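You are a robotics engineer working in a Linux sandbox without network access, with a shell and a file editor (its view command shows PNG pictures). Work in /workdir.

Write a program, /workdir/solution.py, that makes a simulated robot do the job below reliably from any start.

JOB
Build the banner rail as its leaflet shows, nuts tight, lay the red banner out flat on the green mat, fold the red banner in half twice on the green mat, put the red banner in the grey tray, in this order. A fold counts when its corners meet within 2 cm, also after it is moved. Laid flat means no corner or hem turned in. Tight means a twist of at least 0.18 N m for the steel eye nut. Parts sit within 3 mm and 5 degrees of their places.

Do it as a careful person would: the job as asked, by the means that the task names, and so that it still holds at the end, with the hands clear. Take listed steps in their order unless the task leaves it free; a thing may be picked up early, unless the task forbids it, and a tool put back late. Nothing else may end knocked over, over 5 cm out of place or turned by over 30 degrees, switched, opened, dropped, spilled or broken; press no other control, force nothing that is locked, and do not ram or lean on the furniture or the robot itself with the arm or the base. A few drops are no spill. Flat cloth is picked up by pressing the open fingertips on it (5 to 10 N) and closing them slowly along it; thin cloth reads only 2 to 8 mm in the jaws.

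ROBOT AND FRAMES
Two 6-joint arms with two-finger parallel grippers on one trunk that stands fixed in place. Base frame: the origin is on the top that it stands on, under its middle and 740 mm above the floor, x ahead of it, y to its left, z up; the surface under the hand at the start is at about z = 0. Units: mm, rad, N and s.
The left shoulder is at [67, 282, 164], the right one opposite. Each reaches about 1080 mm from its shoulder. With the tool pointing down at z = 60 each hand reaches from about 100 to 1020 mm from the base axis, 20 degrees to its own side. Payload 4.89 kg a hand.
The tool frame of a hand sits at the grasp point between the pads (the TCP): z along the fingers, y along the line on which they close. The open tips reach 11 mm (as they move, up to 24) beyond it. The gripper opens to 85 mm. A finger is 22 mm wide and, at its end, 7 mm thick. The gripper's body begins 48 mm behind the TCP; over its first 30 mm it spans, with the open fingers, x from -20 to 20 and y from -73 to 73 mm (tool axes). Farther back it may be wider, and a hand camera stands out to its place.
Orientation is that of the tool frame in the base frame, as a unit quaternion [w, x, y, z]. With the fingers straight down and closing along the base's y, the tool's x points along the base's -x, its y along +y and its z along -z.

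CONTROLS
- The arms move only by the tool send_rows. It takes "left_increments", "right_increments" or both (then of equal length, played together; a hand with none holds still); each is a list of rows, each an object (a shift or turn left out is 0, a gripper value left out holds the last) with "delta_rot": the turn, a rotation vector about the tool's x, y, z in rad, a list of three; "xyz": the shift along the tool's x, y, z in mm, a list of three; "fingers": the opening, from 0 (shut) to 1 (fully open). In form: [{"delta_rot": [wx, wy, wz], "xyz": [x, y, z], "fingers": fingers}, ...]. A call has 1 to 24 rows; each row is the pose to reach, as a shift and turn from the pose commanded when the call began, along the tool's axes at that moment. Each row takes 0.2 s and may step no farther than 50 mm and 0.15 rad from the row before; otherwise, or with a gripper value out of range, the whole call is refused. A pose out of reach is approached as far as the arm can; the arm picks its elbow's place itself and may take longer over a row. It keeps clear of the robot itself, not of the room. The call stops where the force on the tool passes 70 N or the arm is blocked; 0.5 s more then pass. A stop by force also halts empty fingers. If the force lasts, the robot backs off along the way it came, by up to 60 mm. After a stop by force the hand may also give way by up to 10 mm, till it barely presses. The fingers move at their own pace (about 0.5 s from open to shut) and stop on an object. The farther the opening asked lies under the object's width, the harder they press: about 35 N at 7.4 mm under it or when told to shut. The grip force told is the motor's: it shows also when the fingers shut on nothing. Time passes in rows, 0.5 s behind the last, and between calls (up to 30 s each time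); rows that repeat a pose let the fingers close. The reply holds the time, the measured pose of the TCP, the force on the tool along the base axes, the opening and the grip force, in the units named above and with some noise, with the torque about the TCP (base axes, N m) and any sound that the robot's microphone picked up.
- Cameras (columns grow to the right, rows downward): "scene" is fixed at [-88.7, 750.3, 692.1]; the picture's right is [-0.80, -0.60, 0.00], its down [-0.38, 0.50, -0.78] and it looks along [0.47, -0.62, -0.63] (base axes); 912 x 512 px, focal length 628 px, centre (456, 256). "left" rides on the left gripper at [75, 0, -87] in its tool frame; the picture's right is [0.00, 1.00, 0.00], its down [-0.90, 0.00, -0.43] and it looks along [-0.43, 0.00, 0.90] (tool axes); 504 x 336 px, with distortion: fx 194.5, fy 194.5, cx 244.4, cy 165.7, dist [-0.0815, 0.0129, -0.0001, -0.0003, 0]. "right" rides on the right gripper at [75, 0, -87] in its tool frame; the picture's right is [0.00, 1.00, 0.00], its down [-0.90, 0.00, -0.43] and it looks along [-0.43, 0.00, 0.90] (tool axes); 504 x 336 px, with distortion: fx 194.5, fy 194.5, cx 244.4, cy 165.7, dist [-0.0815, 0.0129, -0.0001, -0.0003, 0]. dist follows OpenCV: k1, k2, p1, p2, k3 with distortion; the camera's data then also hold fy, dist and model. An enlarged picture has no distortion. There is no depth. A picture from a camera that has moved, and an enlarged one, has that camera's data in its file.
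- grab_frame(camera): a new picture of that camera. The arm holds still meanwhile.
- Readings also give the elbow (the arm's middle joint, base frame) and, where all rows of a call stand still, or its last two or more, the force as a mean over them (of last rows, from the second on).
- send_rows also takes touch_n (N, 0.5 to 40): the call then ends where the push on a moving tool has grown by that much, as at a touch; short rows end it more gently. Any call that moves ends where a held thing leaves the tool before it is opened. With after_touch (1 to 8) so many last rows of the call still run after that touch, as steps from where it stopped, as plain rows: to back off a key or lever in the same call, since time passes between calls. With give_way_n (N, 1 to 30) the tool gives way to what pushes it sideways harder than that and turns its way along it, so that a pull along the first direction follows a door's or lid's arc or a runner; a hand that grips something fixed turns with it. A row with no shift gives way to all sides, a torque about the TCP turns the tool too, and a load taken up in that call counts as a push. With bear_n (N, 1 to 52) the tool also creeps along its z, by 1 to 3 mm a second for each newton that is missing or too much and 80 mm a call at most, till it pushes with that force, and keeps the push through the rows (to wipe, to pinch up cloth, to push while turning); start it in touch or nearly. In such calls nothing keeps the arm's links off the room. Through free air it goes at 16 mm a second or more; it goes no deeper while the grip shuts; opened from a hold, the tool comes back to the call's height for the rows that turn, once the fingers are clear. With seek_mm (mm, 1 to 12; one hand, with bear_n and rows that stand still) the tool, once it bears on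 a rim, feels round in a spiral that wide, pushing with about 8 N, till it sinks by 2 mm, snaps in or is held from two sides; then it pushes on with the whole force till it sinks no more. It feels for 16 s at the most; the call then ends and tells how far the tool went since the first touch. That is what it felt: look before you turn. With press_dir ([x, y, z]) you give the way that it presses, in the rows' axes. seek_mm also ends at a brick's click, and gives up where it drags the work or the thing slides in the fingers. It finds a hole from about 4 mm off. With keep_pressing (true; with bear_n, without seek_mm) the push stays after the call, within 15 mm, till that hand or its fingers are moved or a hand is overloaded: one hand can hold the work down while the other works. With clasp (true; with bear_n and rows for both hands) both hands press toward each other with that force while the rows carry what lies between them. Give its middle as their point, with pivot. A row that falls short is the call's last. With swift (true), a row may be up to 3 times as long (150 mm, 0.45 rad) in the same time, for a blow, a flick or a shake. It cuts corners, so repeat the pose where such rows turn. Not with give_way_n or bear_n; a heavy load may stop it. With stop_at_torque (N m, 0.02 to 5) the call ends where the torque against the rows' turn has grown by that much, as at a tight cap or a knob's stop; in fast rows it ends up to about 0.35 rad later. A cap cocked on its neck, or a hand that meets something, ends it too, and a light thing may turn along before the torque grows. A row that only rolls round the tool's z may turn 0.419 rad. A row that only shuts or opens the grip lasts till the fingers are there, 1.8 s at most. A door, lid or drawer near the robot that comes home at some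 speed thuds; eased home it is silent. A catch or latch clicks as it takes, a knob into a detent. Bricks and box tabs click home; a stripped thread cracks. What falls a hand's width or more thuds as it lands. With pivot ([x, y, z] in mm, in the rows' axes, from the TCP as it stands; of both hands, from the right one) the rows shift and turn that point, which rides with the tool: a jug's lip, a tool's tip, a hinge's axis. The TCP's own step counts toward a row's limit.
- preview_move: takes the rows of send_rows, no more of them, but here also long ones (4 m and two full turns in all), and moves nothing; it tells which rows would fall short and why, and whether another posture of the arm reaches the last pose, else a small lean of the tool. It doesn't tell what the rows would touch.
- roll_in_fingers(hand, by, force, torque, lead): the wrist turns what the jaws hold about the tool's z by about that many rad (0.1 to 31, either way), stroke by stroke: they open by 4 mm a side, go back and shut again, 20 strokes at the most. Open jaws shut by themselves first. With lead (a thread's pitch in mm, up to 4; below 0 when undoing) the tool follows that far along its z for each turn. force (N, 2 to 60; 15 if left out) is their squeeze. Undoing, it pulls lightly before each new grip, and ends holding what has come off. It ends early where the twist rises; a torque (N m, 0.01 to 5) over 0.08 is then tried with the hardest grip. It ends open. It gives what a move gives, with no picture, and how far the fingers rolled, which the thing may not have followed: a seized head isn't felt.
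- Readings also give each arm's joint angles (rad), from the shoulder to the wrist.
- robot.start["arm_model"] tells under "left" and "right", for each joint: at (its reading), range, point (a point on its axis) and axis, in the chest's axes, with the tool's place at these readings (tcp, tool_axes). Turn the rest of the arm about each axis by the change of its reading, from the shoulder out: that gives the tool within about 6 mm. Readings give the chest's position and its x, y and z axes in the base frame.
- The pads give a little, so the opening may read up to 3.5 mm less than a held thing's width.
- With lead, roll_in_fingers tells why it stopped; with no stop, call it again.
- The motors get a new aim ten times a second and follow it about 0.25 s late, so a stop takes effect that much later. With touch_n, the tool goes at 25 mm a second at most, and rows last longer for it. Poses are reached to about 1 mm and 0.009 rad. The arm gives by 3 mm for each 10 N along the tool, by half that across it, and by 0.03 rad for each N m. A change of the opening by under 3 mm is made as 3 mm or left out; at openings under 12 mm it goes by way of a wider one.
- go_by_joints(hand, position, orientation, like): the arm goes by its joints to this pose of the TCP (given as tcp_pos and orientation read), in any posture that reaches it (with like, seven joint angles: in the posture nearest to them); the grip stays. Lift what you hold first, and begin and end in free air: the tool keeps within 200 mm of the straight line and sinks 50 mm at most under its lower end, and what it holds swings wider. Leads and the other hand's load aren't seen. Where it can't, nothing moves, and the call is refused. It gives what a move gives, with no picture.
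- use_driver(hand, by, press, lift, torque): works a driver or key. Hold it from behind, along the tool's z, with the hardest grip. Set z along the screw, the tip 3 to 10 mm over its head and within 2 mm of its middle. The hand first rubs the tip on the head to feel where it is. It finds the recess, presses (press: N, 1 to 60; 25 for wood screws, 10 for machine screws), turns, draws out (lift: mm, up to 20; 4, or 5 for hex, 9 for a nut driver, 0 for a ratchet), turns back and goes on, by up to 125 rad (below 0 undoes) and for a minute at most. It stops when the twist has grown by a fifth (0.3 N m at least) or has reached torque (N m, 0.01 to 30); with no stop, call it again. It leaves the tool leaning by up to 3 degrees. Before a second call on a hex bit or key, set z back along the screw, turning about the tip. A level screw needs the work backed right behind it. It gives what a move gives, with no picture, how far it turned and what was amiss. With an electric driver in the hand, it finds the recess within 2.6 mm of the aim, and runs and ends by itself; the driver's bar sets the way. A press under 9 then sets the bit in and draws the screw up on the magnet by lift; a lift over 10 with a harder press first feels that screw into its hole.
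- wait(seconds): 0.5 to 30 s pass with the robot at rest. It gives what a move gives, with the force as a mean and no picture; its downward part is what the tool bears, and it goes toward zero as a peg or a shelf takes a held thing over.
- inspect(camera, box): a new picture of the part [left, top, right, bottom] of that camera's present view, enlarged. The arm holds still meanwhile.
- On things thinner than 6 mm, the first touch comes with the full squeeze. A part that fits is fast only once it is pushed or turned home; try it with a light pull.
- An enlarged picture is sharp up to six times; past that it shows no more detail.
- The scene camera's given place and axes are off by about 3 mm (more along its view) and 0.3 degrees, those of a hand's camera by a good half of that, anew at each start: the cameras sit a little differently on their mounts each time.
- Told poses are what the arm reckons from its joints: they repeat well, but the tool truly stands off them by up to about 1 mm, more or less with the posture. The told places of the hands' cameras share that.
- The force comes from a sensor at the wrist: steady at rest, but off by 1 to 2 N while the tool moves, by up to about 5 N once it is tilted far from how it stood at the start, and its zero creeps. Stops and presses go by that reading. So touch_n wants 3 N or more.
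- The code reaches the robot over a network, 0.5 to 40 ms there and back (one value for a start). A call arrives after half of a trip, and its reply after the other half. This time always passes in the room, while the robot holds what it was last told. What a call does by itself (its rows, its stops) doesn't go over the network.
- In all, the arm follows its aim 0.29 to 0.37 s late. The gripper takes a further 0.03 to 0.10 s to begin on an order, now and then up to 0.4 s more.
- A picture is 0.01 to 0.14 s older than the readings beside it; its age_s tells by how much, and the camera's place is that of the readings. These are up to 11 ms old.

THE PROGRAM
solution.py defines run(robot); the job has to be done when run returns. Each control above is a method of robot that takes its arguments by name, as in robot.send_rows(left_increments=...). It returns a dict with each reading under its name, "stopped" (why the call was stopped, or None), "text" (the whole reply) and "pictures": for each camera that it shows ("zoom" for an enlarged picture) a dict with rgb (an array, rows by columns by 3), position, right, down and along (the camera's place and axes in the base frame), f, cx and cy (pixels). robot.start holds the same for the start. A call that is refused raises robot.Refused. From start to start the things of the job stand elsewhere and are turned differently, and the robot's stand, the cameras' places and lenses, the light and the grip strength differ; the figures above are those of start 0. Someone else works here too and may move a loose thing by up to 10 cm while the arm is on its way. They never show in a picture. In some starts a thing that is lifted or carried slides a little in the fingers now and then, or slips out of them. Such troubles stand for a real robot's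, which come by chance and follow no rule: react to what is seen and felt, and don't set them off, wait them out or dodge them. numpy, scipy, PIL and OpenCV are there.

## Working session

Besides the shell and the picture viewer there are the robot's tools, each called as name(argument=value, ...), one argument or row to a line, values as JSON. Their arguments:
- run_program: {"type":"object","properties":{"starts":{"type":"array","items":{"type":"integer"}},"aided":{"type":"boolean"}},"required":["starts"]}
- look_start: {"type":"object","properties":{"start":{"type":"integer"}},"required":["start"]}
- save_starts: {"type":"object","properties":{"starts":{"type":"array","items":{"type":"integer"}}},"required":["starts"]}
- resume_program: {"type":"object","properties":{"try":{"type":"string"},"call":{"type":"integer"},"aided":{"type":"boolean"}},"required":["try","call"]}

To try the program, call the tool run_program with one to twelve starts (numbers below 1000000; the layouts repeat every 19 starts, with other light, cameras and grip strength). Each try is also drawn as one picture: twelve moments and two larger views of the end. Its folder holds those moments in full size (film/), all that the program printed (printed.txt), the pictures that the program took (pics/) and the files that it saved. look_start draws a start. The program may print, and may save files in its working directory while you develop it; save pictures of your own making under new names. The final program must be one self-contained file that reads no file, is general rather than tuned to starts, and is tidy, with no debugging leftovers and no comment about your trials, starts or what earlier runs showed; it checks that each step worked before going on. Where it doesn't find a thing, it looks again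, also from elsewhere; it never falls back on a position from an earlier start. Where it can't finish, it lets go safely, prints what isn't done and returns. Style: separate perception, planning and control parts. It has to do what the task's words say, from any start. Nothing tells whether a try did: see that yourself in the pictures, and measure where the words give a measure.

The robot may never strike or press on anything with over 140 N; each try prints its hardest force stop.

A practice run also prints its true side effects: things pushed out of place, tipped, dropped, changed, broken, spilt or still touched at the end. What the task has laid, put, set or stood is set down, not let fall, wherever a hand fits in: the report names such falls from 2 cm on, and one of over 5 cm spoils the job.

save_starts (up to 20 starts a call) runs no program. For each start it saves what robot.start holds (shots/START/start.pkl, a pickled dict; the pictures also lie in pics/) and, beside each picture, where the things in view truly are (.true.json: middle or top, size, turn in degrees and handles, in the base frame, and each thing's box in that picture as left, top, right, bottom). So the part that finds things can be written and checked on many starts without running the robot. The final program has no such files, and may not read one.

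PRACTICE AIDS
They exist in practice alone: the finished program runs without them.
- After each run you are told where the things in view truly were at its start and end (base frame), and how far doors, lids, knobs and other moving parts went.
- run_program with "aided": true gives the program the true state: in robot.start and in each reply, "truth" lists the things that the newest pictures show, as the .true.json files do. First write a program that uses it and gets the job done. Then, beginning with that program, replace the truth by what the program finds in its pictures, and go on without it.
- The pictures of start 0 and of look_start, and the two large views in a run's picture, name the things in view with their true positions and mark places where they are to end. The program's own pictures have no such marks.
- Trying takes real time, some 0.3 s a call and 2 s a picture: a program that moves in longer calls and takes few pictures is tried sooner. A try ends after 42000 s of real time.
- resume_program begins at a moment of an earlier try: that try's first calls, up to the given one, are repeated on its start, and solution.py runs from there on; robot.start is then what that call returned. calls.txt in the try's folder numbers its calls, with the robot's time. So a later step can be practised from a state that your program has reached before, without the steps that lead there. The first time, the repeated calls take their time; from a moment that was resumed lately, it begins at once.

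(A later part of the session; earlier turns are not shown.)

```bash
cd /workdir && cat src/50_arms.py src/52_eyes.py src/24_find.py
```

```text
# ======================================================================================
# Control: the two arms
# ======================================================================================

class Arms:
    """Moves the hands to poses in the base frame and keeps the newest readings."""

    ROWS = 24
    GIVE = 0.4  # mm for each newton along the tool

    def __init__(self, robot):
        self.robot = robot
        self.state = robot.start
        self.leaflet = None
        self.aim = {hand: (self.position(hand), self.axes(hand)) for hand in HANDS}

    def call(self, control, **arguments):
        reply = getattr(self.robot, control)(**arguments)
        if "left_tcp_pos" in reply:
            self.state = reply
        return reply

    def position(self, hand):
        return np.array(self.state[hand + "_tcp_pos"], float)

    def axes(self, hand):
        w, x, y, z = self.state[hand + "_orientation"]
        return Rotation.from_quat([x, y, z, w]).as_matrix()

    def width(self, hand):
        return float(self.state[hand + "_width"])

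    def force(self, hand):
        return np.array(self.state.get(hand + "_mean force", self.state[hand + "_ft_force"]), float)

    def joints(self, hand):
        return np.array(self.state[hand + "_joint angles"], float)

    def rows(self, hand, poses):
        """The rows for poses (position, axes, opening or None), counted from the commanded pose."""
        p0, r0 = self.aim[hand]
        return [{"xyz": (r0.T @ (p - p0)).tolist(), "delta_rot": rotvec_of(r0.T @ r).tolist(),
                 **({} if opening is None else {"fingers": float(np.clip(opening / 85.0, 0, 1))})}
                for p, r, opening in poses]

    def note_aim(self, hand, asked, stopped, pressing):
        """Keeps track of the commanded pose, which stops and presses move away from the pose asked."""
        (p, r), force = (self.position(hand), self.axes(hand)), self.force(hand)
        if stopped or norm(p - asked[0]) > 2.5 + self.GIVE * norm(force) + 100 * pressing:
            asked = (p, r)
        if pressing:
            self.aim[hand] = (asked[0] + r[:, 2] * ((p - self.GIVE * force - asked[0]) @ r[:, 2]), asked[1])
        else:
            trust = 0.25 * (norm(force) < 2.5)
            self.aim[hand] = (asked[0] + trust * (p - asked[0]), asked[1] @ turn(trust * rotvec_of(asked[1].T @ r)))

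    def play(self, tracks, **options):
        """Runs equally long lists of (position, axes, opening or None), one pose a row."""
        for first in range(0, len(next(iter(tracks.values()))), self.ROWS):
            parts = {hand: poses[first:first + self.ROWS] for hand, poses in tracks.items()}
            reply = self.call("send_rows", **{hand + "_increments": self.rows(hand, poses)
                                              for hand, poses in parts.items()}, **options)
            for hand, poses in parts.items():
                self.note_aim(hand, poses[-1], reply["stopped"], "bear_n" in options)
            if reply["stopped"] or any(norm(self.aim[hand][0] - poses[-1][0]) > 2 for hand, poses in parts.items()):
                break
        return reply

    def follow(self, stages, step=48.0, swing=0.145, **options):
        """Passes through stages, each {hand: (position, axes, opening)}; None keeps a value."""
        hands = [hand for hand in HANDS if any(hand in stage for stage in stages)]
        now = dict(self.aim)
        tracks = {hand: [] for hand in hands}
        for stage in stages:
            legs = {}
            for hand in hands:
                p0, r0 = now[hand]
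                p, r, opening = (tuple(stage.get(hand, ())) + (None,) * 3)[:3]
                now[hand] = (p0 if p is None else np.asarray(p, float), r0 if r is None else r)
                legs[hand] = (p0, r0, now[hand][0] - p0, rotvec_of(r0.T @ now[hand][1]), opening)
            pace = stage.get("step", step)
            count = max([stage.get("rows", 1)] + [
                math.ceil(max(norm(leg[2]) / pace, norm(leg[3]) / swing) - 1e-6) for leg in legs.values()])
            for hand, (p0, r0, shift, rotation, opening) in legs.items():
                tracks[hand] += [(p0 + shift * k / count, r0 @ turn(rotation * k / count), opening)
                                 for k in range(1, count + 1)]
        if max([step] + [stage.get("step", 0) for stage in stages]) > 50 or swing > 0.15:
            options["swift"] = True
        return self.play(tracks, **options)

    def move(self, hand, position=None, axes=None, opening=None, **options):
        return self.follow([{hand: (position, axes, opening)}], **options)

    def shift(self, hand, offset, opening=None, **options):
        return self.move(hand, self.aim[hand][0] + offset, None, opening, **options)

    def roll(self, hand, angle, pace, **options):
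        """Turns a hand about its own axis, by pace a row."""
        (p, r), count = self.aim[hand], max(2, math.ceil(abs(angle) / pace))
        return self.play({hand: [(p, r @ turn(UP * angle * k / count), None) for k in range(1, count + 1)]}, **options)

    def route(self, hand, goal, clearance):
        return plan_route(hand, self.aim[hand], goal, clearance, self.leaflet)

    def travel(self, goals, clearance=140.0, step=90.0, swing=0.3, opening=None):
        """Takes hands to {hand: (position, axes)} in arcs, no lower than clearance on the way."""
        routes = {hand: self.route(hand, goal, clearance) for hand, goal in goals.items()}
        costs = {hand: np.cumsum([0.0] + [
            max(norm(b[0] - a[0]) / step, norm(rotvec_of(a[1].T @ b[1])) / swing, 1e-4)
            for a, b in zip(route, route[1:])]) for hand, route in routes.items()}
        count = math.ceil(max(cost[-1] for cost in costs.values()) + 0.8)
        shares = np.cumsum([0.6] + [1.0] * (count - 2) + [0.6])[:count]
        tracks = {}
        for hand, route in routes.items():
            marks = np.interp(shares / shares[-1] * costs[hand][-1], costs[hand], np.arange(len(route)))
            tracks[hand] = []
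            for mark in marks:
                k = min(int(mark), len(route) - 2)
                (p0, r0), (p1, r1), part = route[k], route[k + 1], mark - k
                tracks[hand].append((p0 + (p1 - p0) * part, r0 @ turn(rotvec_of(r0.T @ r1) * part), opening))
        self.play(tracks, **({"swift": True} if step > 48 or swing > 0.145 else {}))
        for hand, goal in goals.items():
            self.expect_at(hand, goal[0])

    def expect_at(self, hand, position, tolerance=10.0):
        if norm(self.position(hand) - position) > tolerance:
            raise Mishap(f"the {hand} hand did not get where it was sent")

    def can_follow(self, hand, poses):
        rows = self.rows(hand, [(p, r, None) for p, r in poses])
        return self.call("preview_move", **{hand + "_increments": rows})["text"].startswith("every row")

# ======================================================================================
# Control: looking round
# ======================================================================================

class Eyes:
    """Takes pictures with the hand cameras."""

    def __init__(self, arms):
        self.arms = arms
        self.mount = {hand: np.zeros(6) for hand in HANDS}
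        self.sample = {hand: (self.whole(hand), arms.position(hand), arms.axes(hand)) for hand in HANDS}

    def whole(self, hand):
        return View(self.arms.call("grab_frame", camera=hand)["pictures"][hand], self.mount[hand])

    def pixels_of(self, hand, points):
        """Where points lie in the hand camera's present view."""
        view, position, axes = self.sample[hand]
        return view.project((points - self.arms.position(hand)) @ self.arms.axes(hand) @ axes.T + position)

    def enlarge(self, hand, points):
        pixels = self.pixels_of(hand, np.array(points, float))
        size = np.array(self.sample[hand][0].rgb.shape[1::-1])
        low = np.clip(pixels.min(0), 0, size - 40)
        high = np.clip(pixels.max(0), low + 30, size)
        picture = self.arms.call("inspect", camera=hand, box=[*low.tolist(), *high.tolist()])["pictures"]["zoom"]
        return View(picture, self.mount[hand])

    def area(self, hand, centre, half, z=0.0):
        return self.enlarge(hand, [at_height(centre + half * vec(i, j), z) for i in (-1, 1) for j in (-1, 1)])

    def spot(self, hand, point, radius):
        return self.enlarge(hand, circle(point, UP, radius, radius / 2)[:, :3])


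PART_RADII = {"flat spacer": 9.0, "tipped spacer": 11.0, "lying nut": 20.0, "standing nut": 15.0}


class Scene:
    """What has been seen on the table; posts are the tops of mounted nuts, missed the grasps that failed."""

    def __init__(self):
        self.mat = self.rail = self.strip = self.leaflet = self.overview = None
        self.parts, self.posts, self.missed = [], [], []

    def floor_at(self, xy):
        return MAT_TOP if self.mat.outside(xy) < 0 else 0.0

    def covered(self):
        """The ground that the rail in its cradle and the loose strip take up."""
        boxes = [Box(self.rail.xy, self.rail.angle, RAIL_SIZE + (16, 16))] if self.rail else []
        return boxes + ([Box(self.strip.xy, self.strip.angle, STRIP_SIZE)] if self.strip else [])

    def rail_is_clear_of(self, part):
        return self.rail is None or self.rail.outside(part.xy) > 0

    def room_at(self, points, wanted):
        """How far the points are from all things but the wanted one."""
        gaps = [box.outside(points).min() for box in self.covered() if norm(box.xy - wanted.xy) > 10]
        gaps += [np.linalg.norm(points[:, :2] - part.xy, axis=1).min() - PART_RADII[part.kind]
                 for part in self.parts if norm(part.xy - wanted.xy) > 15]
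        return min(gaps, default=100.0)

    def forget(self, xy):
        self.parts = [part for part in self.parts if norm(part.xy - xy) > 22]

    def note(self, part):
        self.forget(part.xy)
        self.parts.append(part)

    def free_spot(self, size):
        """A bare box on the mat, as near to the rail as can be; its long side lies across the mat."""
        plan = Plan(self.overview, self.mat.xy, MAT_SIZE / 2, MAT_TOP, 3.0, self.mat.angle)
        taken = plan.xy[morph(plan.colours()[0] > 0.2, cv2.MORPH_OPEN, 1)]
        taken = np.vstack([taken.reshape(-1, 2)] + [part.xy for part in self.parts])
        spots = []
        for along in np.arange(-220, 221, 20):
            for side in (0, 40, -40, 80, -80) if size[0] < 150 else (0,):
                box = Box(self.mat.point(along, side), self.mat.angle - math.pi / 2, size)
                room = min([30.0, *box.outside(taken)])
                reach = min(reach_margin(hand, at_height(box.xy, 30), TOOL_DOWN) for hand in HANDS)
                spots.append((norm(box.xy - self.rail.xy) - 20 * room - 5 * min(reach, 40), box))
        return min(spots, key=lambda spot: spot[0])[1]


class Box:
    """A level rectangle: centre, heading of its long side and size."""

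    def __init__(self, xy, angle, size):
        self.xy, self.angle, self.size = np.asarray(xy, float), angle, np.asarray(size, float)
        self.basis = np.array([direction(angle), across(direction(angle))])

    def point(self, along, side=0.0):
        return self.xy + vec(along, side) @ self.basis

    def local(self, points):
        return (np.asarray(points, float)[..., :2] - self.xy) @ self.basis.T

    def outside(self, points):
        """How far the points lie outside; below 0 within."""
        return (np.abs(self.local(points)) - self.size / 2).max(-1)


def box_round(plan, mask):
    (x, y), size, degrees = cv2.minAreaRect(np.argwhere(mask)[:, ::-1].astype(np.float32))
    angle = heading(plan.basis[0]) + math.radians(degrees) + (math.pi / 2 if size[0] < size[1] else 0)
    return Box(plan.point((x, y)), wrap(angle, math.pi), (vec(max(size), min(size)) + 1) * plan.pitch)


def find_mat(views):
    plans = [Plan(view, vec(380, 0), vec(450, 700), MAT_TOP, 2.0) for view in views]
    green = np.any([plan.seen & (plan.colours()[0] < -0.4) for plan in plans], 0)
    green = largest(morph(morph(green, cv2.MORPH_CLOSE, 2), cv2.MORPH_OPEN, 3))
    if green.any():
        box = box_round(plans[0], green)
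        if np.abs(box.size - MAT_SIZE).max() < 25:
            return Box(box.xy, wrap(box.angle - math.pi / 2, math.pi) + math.pi / 2, MAT_SIZE)
    return None


def find_leaflet(view, mat):
    """The ground under the leaflet's stand, which rises from the box's near side; None if unseen."""
    plan = Plan(view, mat.xy + vec(250, 250), vec(200, 400), 0.0, 2.0)
    hues, grey, light = plan.colours()
    paper = morph(plan.seen & (grey > 0.5) & (light > 0.2) & (np.abs(hues) < 0.3), cv2.MORPH_CLOSE, 4)
    paper = largest(morph(paper, cv2.MORPH_OPEN, 11))
    rows = np.flatnonzero(paper.any(1))
    if len(rows) < 60:
        return None
    front = plan.point(np.c_[paper.argmax(1)[rows], rows])
    front = front[front[:, 0] < np.percentile(front[:, 0], 30) + 15]
    dx, dy, x, y = cv2.fitLine(front.astype(np.float32), cv2.DIST_L1, 0, 0.01, 0.01).ravel()
    edge = Box((x, y), wrap(math.atan2(dy, dx) - math.pi / 2, math.pi) + math.pi / 2, (0, 0))
    span = edge.local(front)[:, 0]
    return Box(edge.point((span.max() + span.min()) / 2, -LEAFLET_DEPTH / 2), edge.angle,
               (np.ptp(span) + 20, LEAFLET_DEPTH))


def find_bar(views, z, size, bright):
    """The best match for a long grey bar, bright or dark, whose top lies at this height."""
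    pitch, total, count = 2.5, 0.0, 0.0
    for view in views:
        plan = Plan(view, vec(330, 150), 560, z, pitch)
        hues, grey, light = plan.colours()
        match = np.clip(2.5 * grey - 0.9, 0, 1) * (np.abs(hues) < 0.3) * ((light > 0.22) == bright)
        total, count = total + match * plan.seen, count + plan.seen
    image = np.where(count > 0, total / np.maximum(count, 1), 0.5).astype(np.float32)
    middle, (length, width) = image.shape[0] // 2, np.round(size / pitch).astype(int)
    best = (0.0, None)
    for degrees in np.arange(-90, 90, 1.5):
        spin = cv2.getRotationMatrix2D((middle, middle), degrees, 1)
        turned = cv2.warpAffine(image, spin, image.shape)
        flank, gap = cv2.blur(turned, (length + 1, 3)), width // 2 + 5
        scores = cv2.blur(turned, (length + 1, width | 1)) - np.maximum(np.roll(flank, gap, 0), np.roll(flank, -gap, 0))
        if scores.max() > best[0]:
            xy = plan.point(cv2.invertAffineTransform(spin) @ np.r_[peak(scores), 1])
            best = (scores.max(), Box(xy, math.radians(degrees), size))
    return best[1] if best[0] > 0.5 else None


def find_specks(view, centre, half, covered, posts):
    """Places of small things that stand out from the table or the mat, clear of covered boxes and of posts."""
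    plan = Plan(view, centre, half, 6.0, 1.0)
    hues, grey, light = plan.colours()
    mat, table = hues < -0.4, (np.abs(hues) < 0.25) & (np.abs(grey) < 0.3)
    ground = morph(plan.seen & (mat | table), cv2.MORPH_OPEN, 4)
    banner = morph(morph(hues > 0.35, cv2.MORPH_OPEN, 4), cv2.MORPH_DILATE, 8)
    inside = morph(hull(ground), cv2.MORPH_ERODE, 3) & ~banner
    for box in covered:
        inside &= box.outside(plan.xy) > 0
    for base in ARM_BASE.values():
        inside &= np.linalg.norm(plan.xy - base, axis=-1) > 85
    for top in posts:
        shadow = np.zeros(inside.shape, np.uint8)
        cv2.line(shadow, *map(tuple, plan.cast([at_height(top, RAIL_TOP), top]).tolist()), 1, 44)
        inside &= shadow == 0
    odd = morph(inside & (grey > 0.35) & (np.abs(hues) < 0.3), cv2.MORPH_OPEN, 1)
    labels, _ = ndimage.label(morph(odd, cv2.MORPH_CLOSE, 4))
    specks = []
    for index, window in enumerate(ndimage.find_objects(labels), 1):
        pixels = np.argwhere(labels[window] == index)[:, ::-1] + (window[1].start, window[0].start)
        size = sorted(cv2.minAreaRect(pixels.astype(np.float32))[1])
        if len(pixels) > 70 and size[0] > 7 and 12 < size[1] < 60:
            specks.append(plan.point(pixels.mean(0)))
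    return specks


def shade_round(view, point, radius):
    """The median greyness and lightness (over that of the table) on a level circle round a point."""
    plan = Plan(view, point, 45, point[2], 0.5)
    _, grey, light = plan.colours()
    ring = np.abs(np.linalg.norm(plan.xy - point[:2], axis=-1) - radius) < 0.8
    return float(np.median(grey[ring])), float(np.median(light[ring]))


def is_white(view, part):
    top = at_height(part.xy, part.floor + (SPACER_HEIGHT if part.kind == "flat spacer" else 2 * SPACER_RADIUS))
    grey, light = shade_round(view, top, 6.0 if part.kind == "flat spacer" else 2.5)
    return grey > 0.4 and light > 0.35


PART_PERIODS = {"flat spacer": 0.0, "tipped spacer": math.pi, "lying nut": 2 * math.pi, "standing nut": math.pi}


def fit_part(view, xy, floor, reach=14.0):
    """The spacer or nut whose silhouette and outline best explain what lies near xy, or None."""
    plan = Plan(view, xy, reach + 32, floor + 8, 0.6)
    hues, grey, _ = plan.colours()
    odd = (np.clip(2 * grey - 0.3, 0, 1) * np.clip((0.55 - np.abs(hues)) / 0.2, 0, 1) * plan.seen).astype(np.float32)
    evidence, cut = 1.4 * odd - 0.4, int(reach / plan.pitch)
    found = []
    for kind, period in PART_PERIODS.items():
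        leads = []
        for angle in np.arange(0, period + 0.01, 0.15):
            pattern = part_silhouette(plan, kind, xy, angle, floor)[cut:-cut, cut:-cut]
            scores = cv2.matchTemplate(evidence, pattern, cv2.TM_CCORR) / math.sqrt(pattern.sum() * 400) * plan.pitch
            leads.append((scores.max(), angle, *(xy + (peak(scores) - cut) * plan.pitch)))
        cover, angle, x, y = max(leads)
        angles = angle + vec(-0.15, 0, 0.15) if period else (0.0,)
        seen = fit_outline(view, part_outline(kind, floor), vec(x, y), 2.5, angles, 0.8)
        seen.kind, seen.floor = kind, floor
        if seen.score > 0.25 and cover > 0.2 and ("nut" in kind or is_white(view, seen)):
            found.append((seen.score + 0.5 * cover, seen))
    return max(found, key=lambda entry: entry[0])[1] if found else None
```

```bash
cd /workdir && cat src/40_grasps.py && sed -n 1,190p src/60_rail.py && head -30 src/22_shapes.py
```

```text
# ======================================================================================
# Planning: routes, and grasps for the rigid parts
# ======================================================================================

HAND_CORNERS = np.array([(x, s * y, z) for s in (-1, 1) for x, y, z in (
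    (20, 73, -48), (-20, 73, -48), (100, 25, -70), (45, 45, -110), (-45, 45, -110))], float)

# A way to hold a part: where along it and how high, the hand's turn to it, the width there, the
# opening with which the fingers come down, and how far their tips stay above the floor.
Hold = namedtuple("Hold", "offset height turn width opening tips")
HOLDS = {"strip": [Hold(0, 7, 0, 28, 42, 2)],
         "flat spacer": [Hold(0, 7, 0, 18, 30, 2)],
         "tipped spacer": [Hold(0, 7, 0, 18, 30, 2)],
         "lying nut": [Hold(-16.5, 12, 0, 22, 31, 2), Hold(10, 6, 0, 28.6, 37, 1.2), Hold(1, 4, math.pi / 2, 40, 48, 0.6)],
         "standing nut": [Hold(0, EYE_HEIGHT, 0, 6, 24, 17)]}


def fingertip_corners(opening):
    return np.array([(x, s * (opening / 2 + y), finger_reach(opening))
                     for s in (-1, 1) for x in (-11, 0, 11) for y in (0, 7)], float)


def leaflet_clearance(leaflet, position, axes, opening=50.0):
    """How far the hand stays from the leaflet's slope."""
    if leaflet is None:
        return 100.0
    points = position + np.vstack([HAND_CORNERS, fingertip_corners(opening)]) @ axes.T
    along, side = leaflet.local(points).T
    slope = LEAFLET_SLOPE * np.minimum(LEAFLET_DEPTH / 2 - side, LEAFLET_DEPTH)
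    over = (points[:, 2] - slope) / math.hypot(1, LEAFLET_SLOPE)
    return float(np.maximum(over, np.abs(along) - leaflet.size[0] / 2).min())


def plan_route(hand, start, goal, clearance, leaflet):
    """Poses from start to goal: up and away from the other arm's base, round the own one, and down."""
    ends = []
    for p, r in (start, goal):
        away = p[:2] - ARM_BASE[other(hand)]
        gate = ARM_BASE[other(hand)] + unit(away) * max(norm(away), 230.0)
        ends.append((at_height(gate if p[2] < clearance else p, max(p[2], clearance)), r))
    swing = [ends[0]] + swing_path(hand, *ends)
    lifted = [(p + UP * 1.7 * max(0.0, 25 - leaflet_clearance(leaflet, p, r)), r) for p, r in swing]
    return [start] + lifted + [goal]


def leaned(axes, towards, angle):
    return turn(at_height(across(direction(towards)), 0) * angle) @ axes


def reach_margin(hand, position, axes):
    """How far a pose lies within the ring round the arm's base in which the wrist can be."""
    radius = norm((position - WRIST_TO_TCP * axes[:, 2])[:2] - ARM_BASE[hand])
    return min(radius - 268.0, 903.0 - radius)


class Grasp:
    """A way to take a part: yaw is the hand's heading before it leans by lean toward the heading towards."""

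    def __init__(self, part, hold, hand, yaw, towards=0.0, lean=0.0):
        self.part, self.hold, self.hand, self.yaw, self.towards, self.lean = part, hold, hand, yaw, towards, lean
        self.axes = leaned(tool(yaw), towards, lean)
        corners = np.vstack([fingertip_corners(hold.opening), fingertip_corners(hold.width)]) @ self.axes.T
        aim = at_height(part.xy + hold.offset * direction(part.angle), part.floor + hold.height)
        back = (part.floor + hold.tips - corners[:, 2].min() - aim[2]) / self.axes[2, 2]
        self.position = aim + self.axes[:, 2] * back
        self.hover = self.position - 55 * self.axes[:, 2]

    def renewed(self, part):
        """The same grasp for a new sighting of the part."""
        turned = 0.0 if part.kind == "flat spacer" else wrap(part.angle - self.part.angle, math.pi)
        return Grasp(part, self.hold, self.hand, self.yaw + turned, self.towards + turned, self.lean)

    def is_plain(self):
        return self.hand == "right" and self.lean == 0 and self.hold is HOLDS[self.part.kind][0]

    def resembles(self, grasp):
        return (self.hand == grasp.hand and norm(self.position - grasp.position) < 8
                and abs(math.sin(self.yaw - grasp.yaw)) < 0.3)


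def grasp_cost(grasp, scene):
    tips = grasp.position + fingertip_corners(grasp.hold.opening) @ grasp.axes.T
    room = scene.room_at(tips, grasp.part)
    body = grasp.position + HAND_CORNERS @ grasp.axes.T
    crowded = max(0.0, 130.0 - np.linalg.norm(body[:, :2] - ARM_BASE[other(grasp.hand)], axis=1).min())
    posts = [(post - grasp.position) @ grasp.axes for post in scene.posts]
    return (4 * grasp.lean + 2.6 * (grasp.hand == "left") + (not grasp.is_plain())
            + 1.5 * HOLDS[grasp.part.kind].index(grasp.hold)
            + 0.1 * abs(wrist_roll(grasp.hand, grasp.position, grasp.axes))
            + 0.3 * max(0.0, 6.0 - room) + 6 * (room < 0) + 0.01 * crowded
            + 6 * sum(abs(x) < 40 and abs(y) < 85 and z < -42 for x, y, z in posts)
            + 2 * sum(grasp.resembles(missed) for missed in scene.missed))


def leans_for(part, hand, yaw):
    """The leans (towards, angle) worth trying for a grasp."""
    if part.kind == "tipped spacer":
        return [(yaw, 0.45), (yaw + math.pi, 0.45)]
    ways = [yaw, yaw + math.pi]
    if part.kind == "lying nut":
        ways += [heading(part.xy - ARM_BASE["left"]), heading(ARM_BASE[hand] - part.xy)]
    return [(0.0, 0.0)] + [(towards, lean) for towards in ways for lean in (0.2, 0.35, 0.5)
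                           if lean < 0.4 or abs(math.sin(towards - yaw)) < 0.7]


def grasp_options(part, scene):
    """Grasps of a part that look reachable, the best first."""
    if part.kind == "flat spacer":
        yaws = heading(part.xy - ARM_BASE["left"]) + np.arange(12) * math.pi / 6
    else:
        yaws = part.angle + vec(0, math.pi)
    grasps = [Grasp(part, hold, hand, yaw, *lean) for hold in HOLDS[part.kind] for hand in HANDS
              for yaw in yaws + hold.turn for lean in leans_for(part, hand, yaw)]
    return sorted((grasp for grasp in grasps
                   if reach_margin(grasp.hand, grasp.position, grasp.axes) > 0
                   and abs(wrist_roll(grasp.hand, grasp.position, grasp.axes)) < 2.9
                   and leaflet_clearance(scene.leaflet, grasp.position, grasp.axes, grasp.hold.opening) > 6),
                  key=lambda grasp: grasp_cost(grasp, scene))

# ======================================================================================
# Control: handling the parts of the kit
# ======================================================================================

LEFT_PARK = (at_height(ARM_BASE["left"] + 480 * direction(2.25), 350), tool(2.25))
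RIGHT_STANDBY = (vec(380, -330, 300), tool(0))
OVERVIEW = (vec(345, 0, 440), tool(0))
# Poses from which the table is searched, each with the areas (middle, half size) enlarged from there.
SEARCHES = (
    ((vec(450, 170, 360), tool(0)), ((380, 350, 105, 210), (560, 350, 105, 210), (430, -30, 160, 200))),
    ((vec(230, 170, 360), tool(math.pi, -0.15)), ((210, 350, 105, 210), (30, 300, 105, 200), (140, -30, 160, 200))),
    ((vec(330, 260, 300), tool(math.pi / 2, -0.15)), ((160, 400, 180, 130), (480, 400, 180, 130), (330, 200, 250, 100))),
    ((vec(400, -300, 360), tool(0)), ((380, -300, 170, 250), (380, -600, 170, 150))),
)


class Bench:
    """Finds, takes and sets down the parts of the kit, and keeps the idle arm out of the way."""

    def __init__(self, arms, eyes, scene):
        self.arms, self.eyes, self.scene = arms, eyes, scene
        self.held = None

    def clear_for(self, hand):
        idle = other(hand)
        pose = LEFT_PARK if idle == "left" else RIGHT_STANDBY
        if norm(self.arms.position(idle) - pose[0]) > 30:
            self.arms.travel({idle: pose}, 200)

    def reach(self, hand, position, axes, clearance=140.0, **options):
        self.arms.travel({hand: (position, axes)}, clearance, **options)

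    def overview(self):
        for shift in (vec(0, 0, 0), vec(40, -120, 30), vec(-40, 60, 30)):
            self.arms.travel({"left": LEFT_PARK, "right": (OVERVIEW[0] + shift, OVERVIEW[1])},
                             340 if self.scene.mat is None else 200)
            view = self.eyes.whole("right")
            mat = find_mat([view])
            if mat:
                self.scene.overview, self.scene.mat = view, mat
                self.scene.leaflet = self.arms.leaflet = find_leaflet(view, mat)
                return
        raise Failed("the green mat was not found")

    def search(self, enough, strip_is_loose=False):
        """Looks over the table, pose by pose, until enough() holds."""
        scene, views = self.scene, []
        self.clear_for("right")
        scene.parts = []
        for pose, areas in SEARCHES:
            self.arms.travel({"right": pose}, 200)
            new = [(self.eyes.area("right", vec(x, y), vec(dx, dy)), vec(x, y), vec(dx, dy)) for x, y, dx, dy in areas]
            views += [view for view, _, _ in new]
            if strip_is_loose:
                scene.rail = find_bar(views, RAIL_TOP, RAIL_SIZE, True) or scene.rail
                strip = find_bar(views, STRIP_THICKNESS, STRIP_SIZE, False)
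                scene.strip = strip and Sighting(strip.xy, strip.angle, 1.0, "strip", scene.floor_at(strip.xy))
            covered = [Box(box.xy, box.angle, box.size + 14) for box in scene.covered()]
            for view, centre, half in new:
                for xy in find_specks(view, centre, half + 25, covered, scene.posts):
                    if all(norm(xy - part.xy) > 25 for part in scene.parts):
                        part = fit_part(self.eyes.spot("right", at_height(xy, 10), 40), xy, scene.floor_at(xy))
                        if part and scene.rail_is_clear_of(part):
                            scene.note(part)
            if len(views) > 3 * strip_is_loose and enough():
                return True
        return False

    def calibrate(self):
        """Measures how the right camera sits on its hand, by turning it over the mat's grid."""
        for _ in range(2):
            spot, pictures = at_height(self.scene.free_spot((60, 60)).xy, MAT_TOP), []
            for roll, height, aside in ((-2.3, 80, 0), (-0.75, 45, 0), (0.8, 80, 0), (2.35, 45, 0), (2.35, 170, 60)):
                yaw = arm_heading("right", spot) + roll
                self.reach("right", spot + at_height(direction(yaw) * aside, height), tool(yaw), 0 if pictures else 200)
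                pictures.append(self.eyes.spot("right", spot, 30).picture)
            mount, disagreement = calibrate_mount(pictures, spot)
            if disagreement < 0.8:
                self.eyes.mount["right"] = mount
                return
            self.overview()

    def look_down(self, point, radius):
        """A picture from close above with the right hand, which leans where it cannot stand upright."""
        self.clear_for("right")
        yaw = heading(point[:2] - ARM_BASE["right"])
        for yaw, pitch in ((0.0, 0.0), (yaw, -0.3), (yaw, -0.6)):
            axes = tool(yaw, pitch)
            position = point + at_height(direction(yaw) * 20, 0) - 75 * axes[:, 2]
            if reach_margin("right", position, axes) > 5 and norm(position[:2] - ARM_BASE["left"]) > 190:
                break
        self.reach("right", position, axes, 120)
        return self.eyes.spot("right", point, radius)

    def choose_grasp(self, part):
        for grasp in grasp_options(part, self.scene)[:60]:
            route = self.arms.route(grasp.hand, (grasp.hover, grasp.axes), 140.0)
            self.clear_for(grasp.hand)
            if self.arms.can_follow(grasp.hand, route[1:] + [(grasp.position, grasp.axes)]):
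                return grasp
        self.scene.forget(part.xy)
        raise Mishap(f"no hand reaches the {part.kind}")

    def check_from_hover(self, grasp):
        """The part as seen from above the grasp."""
        part = grasp.part
        view = self.eyes.spot(grasp.hand, at_height(part.xy, part.floor + 10), 38)
        if part.kind == "strip":
            seen = fit_outline(view, strip_sides(part.floor), part.xy, 6, part.angle + vec(-0.03, 0, 0.03))
            aside = abs((seen.xy - part.xy) @ across(direction(part.angle)))
            seen = part if seen.score > 0.3 and aside < (1.5 if grasp.is_plain() else 6) else None
        else:
            self.scene.forget(part.xy)
            seen = fit_part(view, part.xy, part.floor)
            if seen:
                self.scene.note(seen)
        if seen is None:
            self.scene.parts = []
            raise Mishap(f"the {part.kind} is no longer where it was seen")
        return seen

    def take(self, part):
        """Grips and lifts a part; returns the grasp."""
        for _ in range(3):
            grasp = self.choose_grasp(part)
            self.reach(grasp.hand, grasp.hover, grasp.axes, opening=grasp.hold.opening)
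            seen = self.check_from_hover(grasp)
            if seen.kind == part.kind and norm(seen.xy - part.xy) < 10 and (
                    part.kind == "flat spacer" or abs(math.sin(seen.angle - part.angle)) < 0.35):
                return self.grip(grasp.renewed(seen))
            part = seen
        raise Mishap(f"the {part.kind} looks different at each look")

    def grip(self, grasp):
        arms, hand = self.arms, grasp.hand
        arms.move(hand, grasp.position - 36 * grasp.axes[:, 2], grasp.axes)
        arms.move(hand, grasp.position, grasp.axes, touch_n=8)
        if norm(arms.position(hand) - grasp.position) < 3:
            arms.move(hand, opening=0)
            if self.holds(grasp):
                grasp.position, grasp.axes = arms.position(hand), arms.axes(hand)
                self.held = grasp
                self.scene.forget(grasp.part.xy)
                arms.move(hand, grasp.position + 8 * UP - 25 * grasp.axes[:, 2], step=20)
                self.expect_held()
                return grasp
        self.scene.missed.append(grasp)
        self.let_go(hand, grasp.hold.opening + 4)
        raise Mishap(f"the fingers missed the {grasp.part.kind}")

    def holds(self, grasp):
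        return -3.6 < self.arms.width(grasp.hand) - grasp.hold.width < 1.5

    def expect_held(self):
        if not self.holds(self.held):
            raise Mishap(f"the {self.held.part.kind} slipped")

    def lower(self, hand, position, touch_n=5.0):
        """Goes straight down to a touch, a little past the position at most; returns how far above it ended."""
        self.arms.move(hand, position - 3 * UP, touch_n=touch_n)
        return self.arms.position(hand)[2] - position[2]

    def let_go(self, hand, opening):
        self.arms.move(hand, opening=opening)
        self.arms.shift(hand, -50 * self.arms.axes(hand)[:, 2])
        if self.held and self.held.hand == hand:
            self.held = None

    def set_aside(self):
        """Puts the held part on a bare spot of the mat, turned so that the right hand takes it easily."""
        grasp = self.held
        part, hand = grasp.part, grasp.hand
        spot = self.scene.free_spot(STRIP_SIZE + 20 if part.kind == "strip" else (70, 70))
        turns = np.arange(0, 6, math.pi / 3) if part.kind == "flat spacer" else spot.angle - part.angle + vec(0, math.pi)
        poses = []
        for turned in turns:
            axes = turn(UP * turned) @ (leaned(grasp.axes, grasp.towards, -0.9) if part.kind == "tipped spacer" else grasp.axes)
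            offset = axes @ grasp.axes.T @ (grasp.position - at_height(part.xy, part.floor + 7))
            position = at_height(spot.xy, MAT_TOP + 7) + offset
            cramped = max(0.0, 30 - reach_margin(hand, position, axes))
            poses.append((abs(wrist_roll(hand, position, axes)) + cramped, turned, position, axes))
        _, turned, position, axes = min(poses, key=lambda pose: pose[0])
        self.clear_for(hand)
        self.reach(hand, position + 16 * UP, axes, 130 if self.scene.posts else 95, step=60)
        self.expect_held()
        self.lower(hand, position - 5 * UP, 4.0)
        placed = Sighting(spot.xy, part.angle + turned, 1.0, part.kind.replace("tipped", "flat"), MAT_TOP)
        if part.kind == "strip":
            self.scene.strip = placed

# ======================================================================================
# Perception: the parts of the rail kit
# ======================================================================================

MAT_SIZE, MAT_TOP = vec(560, 340), 3.0
LEAFLET_DEPTH, LEAFLET_SLOPE = 195.0, 1.38
RAIL_SIZE, RAIL_TOP = vec(300, 30), 24.5
STUD_OFFSET, STUD_TOP = 115.0, 51.0
STRIP_SIZE, STRIP_THICKNESS = vec(300, 28), 9.0
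SPACER_RADIUS, SPACER_HEIGHT = 9.0, 10.0
NUT_RADIUS, NUT_BASE_HEIGHT = 11.0, 10.2
EYE_HEIGHT, EYE_RADIUS, EYE_WIRE = 24.4, 11.4, 2.9
NUT_DROOP = math.radians(17)


def stud(foot_z):
    def shape(eye, xy, angle):
        top = at_height(xy, STUD_TOP)
        return np.vstack([cylinder(eye, at_height(xy, foot_z), top - 0.7 * UP, 3.0, gap=0.4),
                          circle(top, UP, 2.2, 0.4)])
    return shape


def strip_end(floor):
    """The end of the strip that angle points to, placed by its hole."""
    def shape(eye, xy, angle):
        hole, along = at_height(xy, floor + STRIP_THICKNESS), at_height(direction(angle), 0)
        side, end = np.cross(UP, along) * STRIP_SIZE[1] / 2, hole + along * (STRIP_SIZE[0] / 2 - STUD_OFFSET)
        return np.vstack([circle(hole, UP, 3.7, 0.4), line(end - side, end + side, 1.0)]
```

```bash
cd /workdir && cat dev/hooks.py dev/r1.py dev/lib.py dev/pk.py dev/st.py dev/e3.py
```

```text
import pickle, time, sys, traceback
T0 = time.time(); PICN = [0]; TRUTH = {}
def log(*a):
    with open('log.txt', 'a') as f: print(*a, file=f)
def _who(skip=()):
    f = sys._getframe(2); names = []
    while f and len(names) < 2:
        n = f.f_code.co_name
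        if n not in ('call', 'roll', 'play', 'follow', 'move', 'shift', 'travel', 'enlarge', 'spot', 'area', 'whole', 'reach', '<lambda>', '<listcomp>', '<genexpr>', '<dictcomp>', '_call', '_w') : names.append(n)
        f = f.f_back
    return '<'.join(names)
def f1(v): return '(' + ','.join('%.1f' % x for x in v) + ')'
LIMIT = [520]
_call0 = Arms.call; CALLN = [0]
def _call(self, control, **k):
    CALLN[0] += 1
    if self.state['time_s'] > LIMIT[0]: raise SystemError('dev time limit')
    try: r = _call0(self, control, **k)
    except Exception as e:
        log(CALLN[0], 'REFUSED', _who(), control, str(e)[:200]); raise
    tr = r.get('truth') or []
    tr = tr['things'] if isinstance(tr, dict) else tr
    TRUTH['now'] = tr
    if control in ('grab_frame', 'inspect'):
        pic = dict(r['pictures']['zoom' if control == 'inspect' else k['camera']]); PICN[0] += 1
        pic['png'] = cv2.imencode('.png', np.asarray(pic.pop('rgb')))[1]
        name = '%03d_%s' % (PICN[0], _who().split('<')[0])
        pickle.dump({'pic': pic, 'truth': tr, 'hand': k['camera'], 'mount': TRUTH.get('mount', {}).get(k['camera']), 'state': {a: b for a, b in self.state.items() if a not in ('pictures', 'truth', 'text', 'arm_model')}}, open(name + '.pkl', 'wb'))
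        log(CALLN[0], '  pic', name)
    elif control == 'preview_move':
        if not r['text'].startswith('every'): log(CALLN[0], '  no', _who(), r['text'][:110].replace('\n', ' '))
    else:
        hs = [h for h in HANDS if h + '_increments' in k or k.get('hand') == h] or HANDS
        opt = ' '.join('%s=%.2g' % (a, b) for a, b in k.items() if isinstance(b, (int, float)) and a != 'swift')
        for key in r:
            if 'sound' in key and r[key]: log('   SOUND', r[key])
        s = (r['stopped'] or ''); s = s.split('): ')[-1][:45] if s else ''
        log(CALLN[0], r['time_s'], _who(), opt, *['%s%s F%s T%.2f j%.2f w%.1f' % (h[0], f1(r[h + '_tcp_pos']), f1(r.get(h + '_mean force', r[h + '_ft_force'])), r[h + '_ft_torque'][2], r[h + '_joint angles'][-1], r[h + '_width']) for h in hs], ('STOP ' + s) if s else '')
    return r
Arms.call = _call
_eyes0 = Eyes.__init__
def _eyes(self, arms):
    _eyes0(self, arms); TRUTH['mount'] = self.mount
Eyes.__init__ = _eyes
def show(x):
    if isinstance(x, Sighting): return '[%s %s %.0f s%.2f]' % (x.kind, f1(x.xy), math.degrees(x.angle), x.score)
    if isinstance(x, Box): return '[box %s %.1f %s]' % (f1(x.xy), math.degrees(x.angle), f1(x.size))
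    if isinstance(x, Grasp): return '[grasp %s %s o%.0f yaw%.2f lean%.2f>%.2f]' % (x.part.kind, x.hand, x.hold.offset, x.yaw, x.lean, x.towards)
    if isinstance(x, np.ndarray): return f1(x.ravel()[:12])
    if isinstance(x, (list, tuple)): return '(' + ' '.join(show(y) for y in x) + ')'
    if isinstance(x, float): return '%.2f' % x
    return str(x)[:150]
def trace(owner, *names):
    for name in names:
        def make(fn, name):
            def _w(*a, **k):
                r = fn(*a, **k); log('   =', name, show(r)); return r
            return _w
        if owner is None: globals()[name] = make(globals()[name], name)
        else: setattr(owner, name, make(getattr(owner, name), name))
def truths(*keys):
    log('   truth', *['%s%s/%s/%s' % (t['name'].split()[-1], f1(t.get('centre', t.get('top'))), t.get('yaw'), t.get('tilt')) for t in TRUTH.get('now', []) if any(k in t['name'] for k in keys)])
def guarded(go):
    def run(robot):
        try: go(robot)
        except Exception: log(traceback.format_exc())
        log('real', time.time() - T0)
    return run

def print(*a, file=None):
    if file is None: log('   PRINT', *a)
    else: file.write(' '.join(map(str, a)) + '\n')
trace(None,'fit_part','find_bar','find_mat','find_leaflet','calibrate_mount')
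trace(Bench,'choose_grasp','lower')
trace(Scene,'free_spot')
trace(RailBuilder,'fit_strip','fit_spacer','fit_nut','look_at_stud','measure_strip')
def go(robot):
    arms=Arms(robot); eyes=Eyes(arms); scene=Scene(); bench=Bench(arms,eyes,scene)
    bench.overview(); RailBuilder(arms,eyes,scene,bench).build(); log('DONE')
    arms.travel({'right':(at_height(scene.rail.xy,220),tool(math.pi/2))},200); eyes.area('right',scene.rail.xy,vec(160,60),40); truths('rail','strip','spacer','nut')
run=guarded(go)
import glob,pickle,sys,os,time,json
src=''.join(open(f).read() for f in sorted(glob.glob('/workdir/src/*.py')))
exec(compile(src,'src','exec'),globals())
def load(f):
    d=pickle.load(open(f,'rb'))
    if 'png' in d['pic']: d['pic']['rgb']=cv2.imdecode(d['pic']['png'],1)
    tr=d.get('truth') or []; d['truth']=tr['things'] if isinstance(tr,dict) else tr; return d
def tru(d,name): return [t for t in d['truth'] if name in t['name']]
def draw(view,edges,im=None,col=(0,255,0)):
    im=cv2.resize(view.rgb[:,:,::-1],None,fx=2,fy=2,interpolation=cv2.INTER_CUBIC) if im is None else im
    for p in view.project(edges[:,:3]): cv2.circle(im,tuple(int(round(v*2+0.5)) for v in p),1,col,-1)
    return im
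def crop(view,im,P,half,size=260):
    c=view.project(P)*2; w=half*view.scale(P)*2
    return cv2.warpAffine(im,np.array([[size/2/w,0,size/2-c[0]*size/2/w],[0,size/2/w,size/2-c[1]*size/2/w]]),(size,size))
def label(im,t):
    for k,l in enumerate(t.split('\n')): cv2.putText(im,l,(3,13+14*k),0,0.42,(0,255,255),1)
    return im
def sheet(ims,cols,out='/workdir/view/a.png'):
    H=max(i.shape[0] for i in ims); W=max(i.shape[1] for i in ims)
    ims=[np.pad(i,((0,H-i.shape[0]),(0,W-i.shape[1]),(0,0))) for i in ims]
    while len(ims)%cols: ims.append(ims[0]*0)
    cv2.imwrite(out,np.vstack([np.hstack(ims[i:i+cols]) for i in range(0,len(ims),cols)]))
np.set_printoptions(precision=2,suppress=True,linewidth=160)
def alltruth(R):
    T={}
    for f in sorted(glob.glob(R+'/*.pkl')):
        for t in load(f)['truth']: T[(t['name'],tuple(t.get('centre',t.get('top'))))]=t
    return {'truth':list(T.values())}
def rail_of(d): return np.array([t for t in d['truth'] if t['name']=='banner rail'][0]['centre'])
def view_of(d): return View(d['pic'],d['mount'] if d.get('mount') is not None else np.zeros(6))
import sys,cv2,numpy as np,glob,os,pickle
def sheet(files,cols=3,scale=1.0,out='/workdir/view/a.png'):
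    ims=[]
    for f in files:
        if f.endswith('.pkl'):
            d=pickle.load(open(f,'rb')); im=(cv2.imdecode(d['pic']['png'],1) if 'png' in d['pic'] else d['pic']['rgb'])[:,:,::-1].copy()
        else: im=cv2.imread(f)
        im=cv2.resize(im,(int(504*scale),int(504*scale*im.shape[0]/im.shape[1])),interpolation=cv2.INTER_AREA if scale<=1 else cv2.INTER_CUBIC)
        tag=[p for p in f.split('/') if 'start' in p]
        cv2.putText(im,(tag[0].split('start')[1] if tag else '')+' '+os.path.basename(f)[:-4],(4,14),0,0.45,(0,255,255),1)
        ims.append(im)
    H=max(i.shape[0] for i in ims)
    ims=[np.pad(i,((0,H-i.shape[0]),(0,0),(0,0))) for i in ims]
    while len(ims)%cols: ims.append(ims[0]*0)
    cv2.imwrite(out,np.vstack([np.hstack(ims[i:i+cols]) for i in range(0,len(ims),cols)]))
if __name__=='__main__':
    sheet(sys.argv[3:],int(sys.argv[1]),float(sys.argv[2]))
import sys,glob,re
for R in sorted(glob.glob('/workdir/runs/%s_start*'%sys.argv[1]),key=lambda r:int(r.split('start')[1])):
    try: L=open(R+'/log.txt').read().splitlines()
    except Exception: continue
    out=[];t='0';n='0'
    for l in L:
        m=re.match(r'(\d+) ([\d.]+) ',l)
        if m: n,t=m.groups()
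        if re.match(r'   = (fit_strip|fit_spacer|fit_nut|STEP)',l): out.append(l.split()[1].replace('fit_','')+'@'+t.split('.')[0])
        elif 'PRINT' in l: out.append('{%s:%s}'%(n,l.split('PRINT ')[1].replace('trying again: ','')[:60]))
        elif l.startswith(('DONE','real')): out.append(l[:9])
        elif re.match(r'[\w.]*(Error|Failed|Mishap|Refused)\b',l): out.append('!!'+n+' '+l[:150])
    print(R.split('start')[1],' '.join(out))
WIDE=[100,0,390,190]
def close_rows(a,hs,opening,mode,z):
    tr={}
    for h in hs:
        q=at_height(a.position(h),z[h]); R=a.axes(h); x=R[:,0]
        if mode=='fast':
            tr[h]=[(q,R,opening),(q,R,opening),(q+UP*.5,R,0)]
        elif mode=='wig':
            n=5
            tr[h]=[(q,R,opening)]+[(q+UP*1.2*k/n+x*(0.6 if k%2 else -0.6),R,opening*(1-k/n)) for k in range(1,n+1)]+[(q+UP*1.2,R,0)]
        elif mode=='rise':
            n=4
            tr[h]=[(q,R,opening)]+[(q+UP*1.2*k/n+x*(0.6 if k%2 else -0.6),R,opening+(12-opening)*k/n) for k in range(1,n+1)]+[(q+UP*2.2,R,0),(q+UP*2.8,R,0)]
        tr[h]+=[(q+UP*6,R,0),(q+UP*14,R,0)]
    return tr
def pinch(a,T,opening=44,mode=None,tag=''):
    mode=mode or random.choice(['fast','wig','rise'])
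    a.follow([{h:(at_height(p,110),tool(y),opening) for h,(p,y) in T.items()},{h:(at_height(p,36),) for h,(p,y) in T.items()}],step=90,swing=0.3)
    z={}
    for h,(p,y) in T.items():
        a.move(h,at_height(p,15),touch_n=4); st(a,h,'touch'); z[h]=a.position(h)[2]-2.0
    t=a.state['time_s']
    a.play(close_rows(a,list(T),opening,mode,z))
    for h in T: st(a,h,f'pinch {tag} {mode} {opening} dt={a.state["time_s"]-t:.1f}')
    a.follow([{h:(a.position(h)+UP*30,None,0) for h in T}],step=15)
    for h in T: st(a,h,f'lifted {tag} {mode} {opening}')
    return {h:a.width(h)>0.8 for h in T}
def view(a,M,tag):
    a.follow([{h:(at_height(a.position(h),max(150,a.position(h)[2])),) for h in HANDS},{'left':(vec(330,330,330),tool(0),85),'right':(vec(M[0]-20,M[1],370),tool(0),85)}],step=100,swing=0.3)
    r=snap(a,'right',tag,WIDE); log(tag,corners(r)[2]['own_corners'],corners(r)[2]['lies_open'],corners(r)[2]['top_z']); return r
def stretch(a,limit,force=2.5):
    for i in range(12):
        pl,pr=a.position('left'),a.position('right'); u=unit(pl-pr); d=norm(pl-pr)
        f=(a.force('right')-a.force('left'))@u/2
        log('stretch',round(d),round(f,1))
        if f>force or d>=limit-1: break
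        s=min(limit-d,24 if f<1 else 10)/2
        a.follow([{'left':(pl+u*s,),'right':(pr-u*s,)}])
    return d
def release(a,hs,opening=45):
    a.follow([dict({h:(None,None,opening) for h in hs},rows=1),{h:(a.position(h)+UP*60,) for h in hs}])
def run(robot):
    try: go(robot)
    except Exception: log(traceback.format_exc())
    log('real',time.time()-Rec.t0)
def go(robot):
    a=Arms(robot)
    a.follow([{'left':(vec(330,330,350),tool(0)),'right':(vec(330,-100,360),tool(0))}],step=100)
    r=snap(a,'right','pile',WIDE); M=np.array(thing(r,'green mat')[0]['top'])
    k=2
    for i in range(4):
        C,c,_=corners(r); u=unit((c-C[k])[:2]); op=random.choice([44,56])
        if pinch(a,{'right':(C[k][:2]+u*(30+4*i),wrap(heading(u),math.pi))},op,tag='A')['right']: break
        r=view(a,M,'pile')
    else: return
    a.follow([{'right':(vec(M[0],M[1]+110,520),tool(0))}],step=60,swing=0.2); st(a,'right','up')
    a.follow([{'right':(vec(M[0],M[1]+100,470),)},{'right':(vec(M[0],M[1]-60,370),)},{'right':(vec(M[0],M[1]-230,230),),'left':(vec(M[0]-20,M[1]+90,260),tool(0))}]); st(a,'right','trail')
    for i in range(4):
        r=snap(a,'left','trail',WIDE); C,c,t=corners(r)
        u=unit((a.position('right')-C[0])[:2]); op=random.choice([38,50])
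        if pinch(a,{'left':(C[0][:2]+u*(26+4*i),wrap(heading(u),math.pi))},op,tag='C')['left']: break
        a.move('left',vec(M[0]-20,M[1]+90,260),tool(0),85,step=100,swing=0.3)
    else: return
    def both(x,d,z,yl=None,yr=None): return {'left':(vec(M[0]+x,M[1]+d/2,z),None if yl is None else tool(yl)),'right':(vec(M[0]+x,M[1]-d/2,z),None if yr is None else tool(yr))}
    a.follow([both(-90,380,280,None,math.pi/2)],swing=0.2)
    d=stretch(a,440,1.5)
    a.follow([both(-110,d,225),both(-20,d,160),both(110,d,40)]); st(a,'left','laid')
    release(a,HANDS)
    r=view(a,M,'diag')
    for lay in range(3):
        C,c,t=corners(r)
        if t['lies_open']>0.93 and C[:,2].max()<8: break
        pairs=[(0,3),(1,2)]
        if lay: pr_=min(pairs,key=lambda p:C[list(p),0].mean())
        else: pr_=random.choice(pairs)
        il,ir=sorted(pr_,key=lambda i:-C[i,1])
        T={};flip={}
        for h,i in (('left',il),('right',ir)):
            n1,n2=unit((C[(i+1)%4]-C[i])[:2]),unit((C[(i-1)%4]-C[i])[:2]); u=unit(n1+n2)
            want=(1 if h=='left' else -1)*math.pi/4
            y=heading(-u)
            flip[h]=abs(wrap(y))>2.0
            T[h]=(C[i][:2]+u*28,wrap(y+math.pi) if flip[h] else y)
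        log('lay',lay,pr_,T,flip)
        ok=pinch(a,T,44,tag='L%d'%lay)
        if all(ok.values()):
            yl=math.pi/4-(math.pi if flip['left'] else 0); yr=-math.pi/4+(math.pi if flip['right'] else 0)
            y0={h:T[h][1] for h in HANDS}
            a.follow([{h:(at_height(a.position(h),170),tool((y0[h]+y)/2)) for h,y in zip(HANDS,(yl,yr))},both(-130,320,310,yl,yr)],swing=0.25)
            d=stretch(a,380,2.0)
            snap(a,'scene','hang')
            a.follow([both(-150,d,262),both(-60,d,190),both(30,d,100),both(105,d,36)]); st(a,'left','laid')
        release(a,HANDS)
        r=view(a,M,'flat%d'%lay)
    C,c,t=corners(r)
    if t['lies_open']<0.85: return
    var=random.choice(['P1','P2','P3','P4','P1t','P4t'])
    idx=sorted(range(4),key=lambda i:C[i,0]); near=sorted(idx[:2],key=lambda i:-C[i,1]); far=sorted(idx[2:],key=lambda i:-C[i,1])
    ex=unit((C[far].mean(0)-C[near].mean(0))[:2]); ey=across(ex); y0=heading(ex)
    T={};G={}
    for h,s,i,j in zip(HANDS,(1,-1),far,near):
        if var[:2]=='P1': off=(19,19); y=y0+s*math.pi/4
        if var[:2]=='P2': off=(13,13); y=y0-s*math.pi/4
        if var[:2]=='P3': off=(18,18); y=y0-s*math.pi/2
        if var[:2]=='P4': off=(10,26); y=y0
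        T[h]=(C[i][:2]-ex*off[0]-s*ey*off[1],y); G[h]=C[j][:2]+ex*off[0]-s*ey*off[1]
    ok=pinch(a,T,44,tag='F'+var)
    if all(ok.values()):
        tilt=0.9 if var.endswith('t') else 0
        S=[]
        for f,z in ((0.15,85),(0.35,120),(0.55,125),(0.8,90),(1.0,38)):
            S.append({h:(at_height(T[h][0]+(G[h]-T[h][0])*f,z),turn(np.r_[-ey,0]*-tilt*f*-1)@tool(T[h][1])) for h in HANDS})
        a.follow(S,step=35); st(a,'left','folded')
        log('held',corners(a.state)[2]['own_corners'])
        snap(a,'left','foldheld')
    release(a,HANDS)
    r=view(a,M,'fold'+var); C=corners(r)[0]
    log('RESULT',var,[(C[i]-C[j]).tolist() for i,j in zip(far,near)])
```

```bash
cd /workdir && ls runs/006_start0 runs/006_start1 runs/006_start2 | head -80; python dev/pk.py 4 0.75 runs/006_start0/*.pkl runs/006_start2/*.pkl
```

```text
runs/006_start0:
001_pile.pkl
002_trail.pkl
003_diag.pkl
004_hang.pkl
005_flat0.pkl
006_flat1.pkl
007_flat2.pkl
008_foldheld.pkl
009_foldP2.pkl
calls.txt
film
film.png
log.txt
pics
printed.txt
solution.py

runs/006_start1:
001_pile.pkl
002_trail.pkl
003_trail.pkl
004_diag.pkl
005_flat0.pkl
006_hang.pkl
007_flat1.pkl
008_flat2.pkl
calls.txt
film
film.png
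log.txt
pics
printed.txt
solution.py

runs/006_start2:
001_pile.pkl
002_pile.pkl
003_pile.pkl
004_pile.pkl
005_pile.pkl
calls.txt
film
film.png
log.txt
pics
printed.txt
solution.py
```

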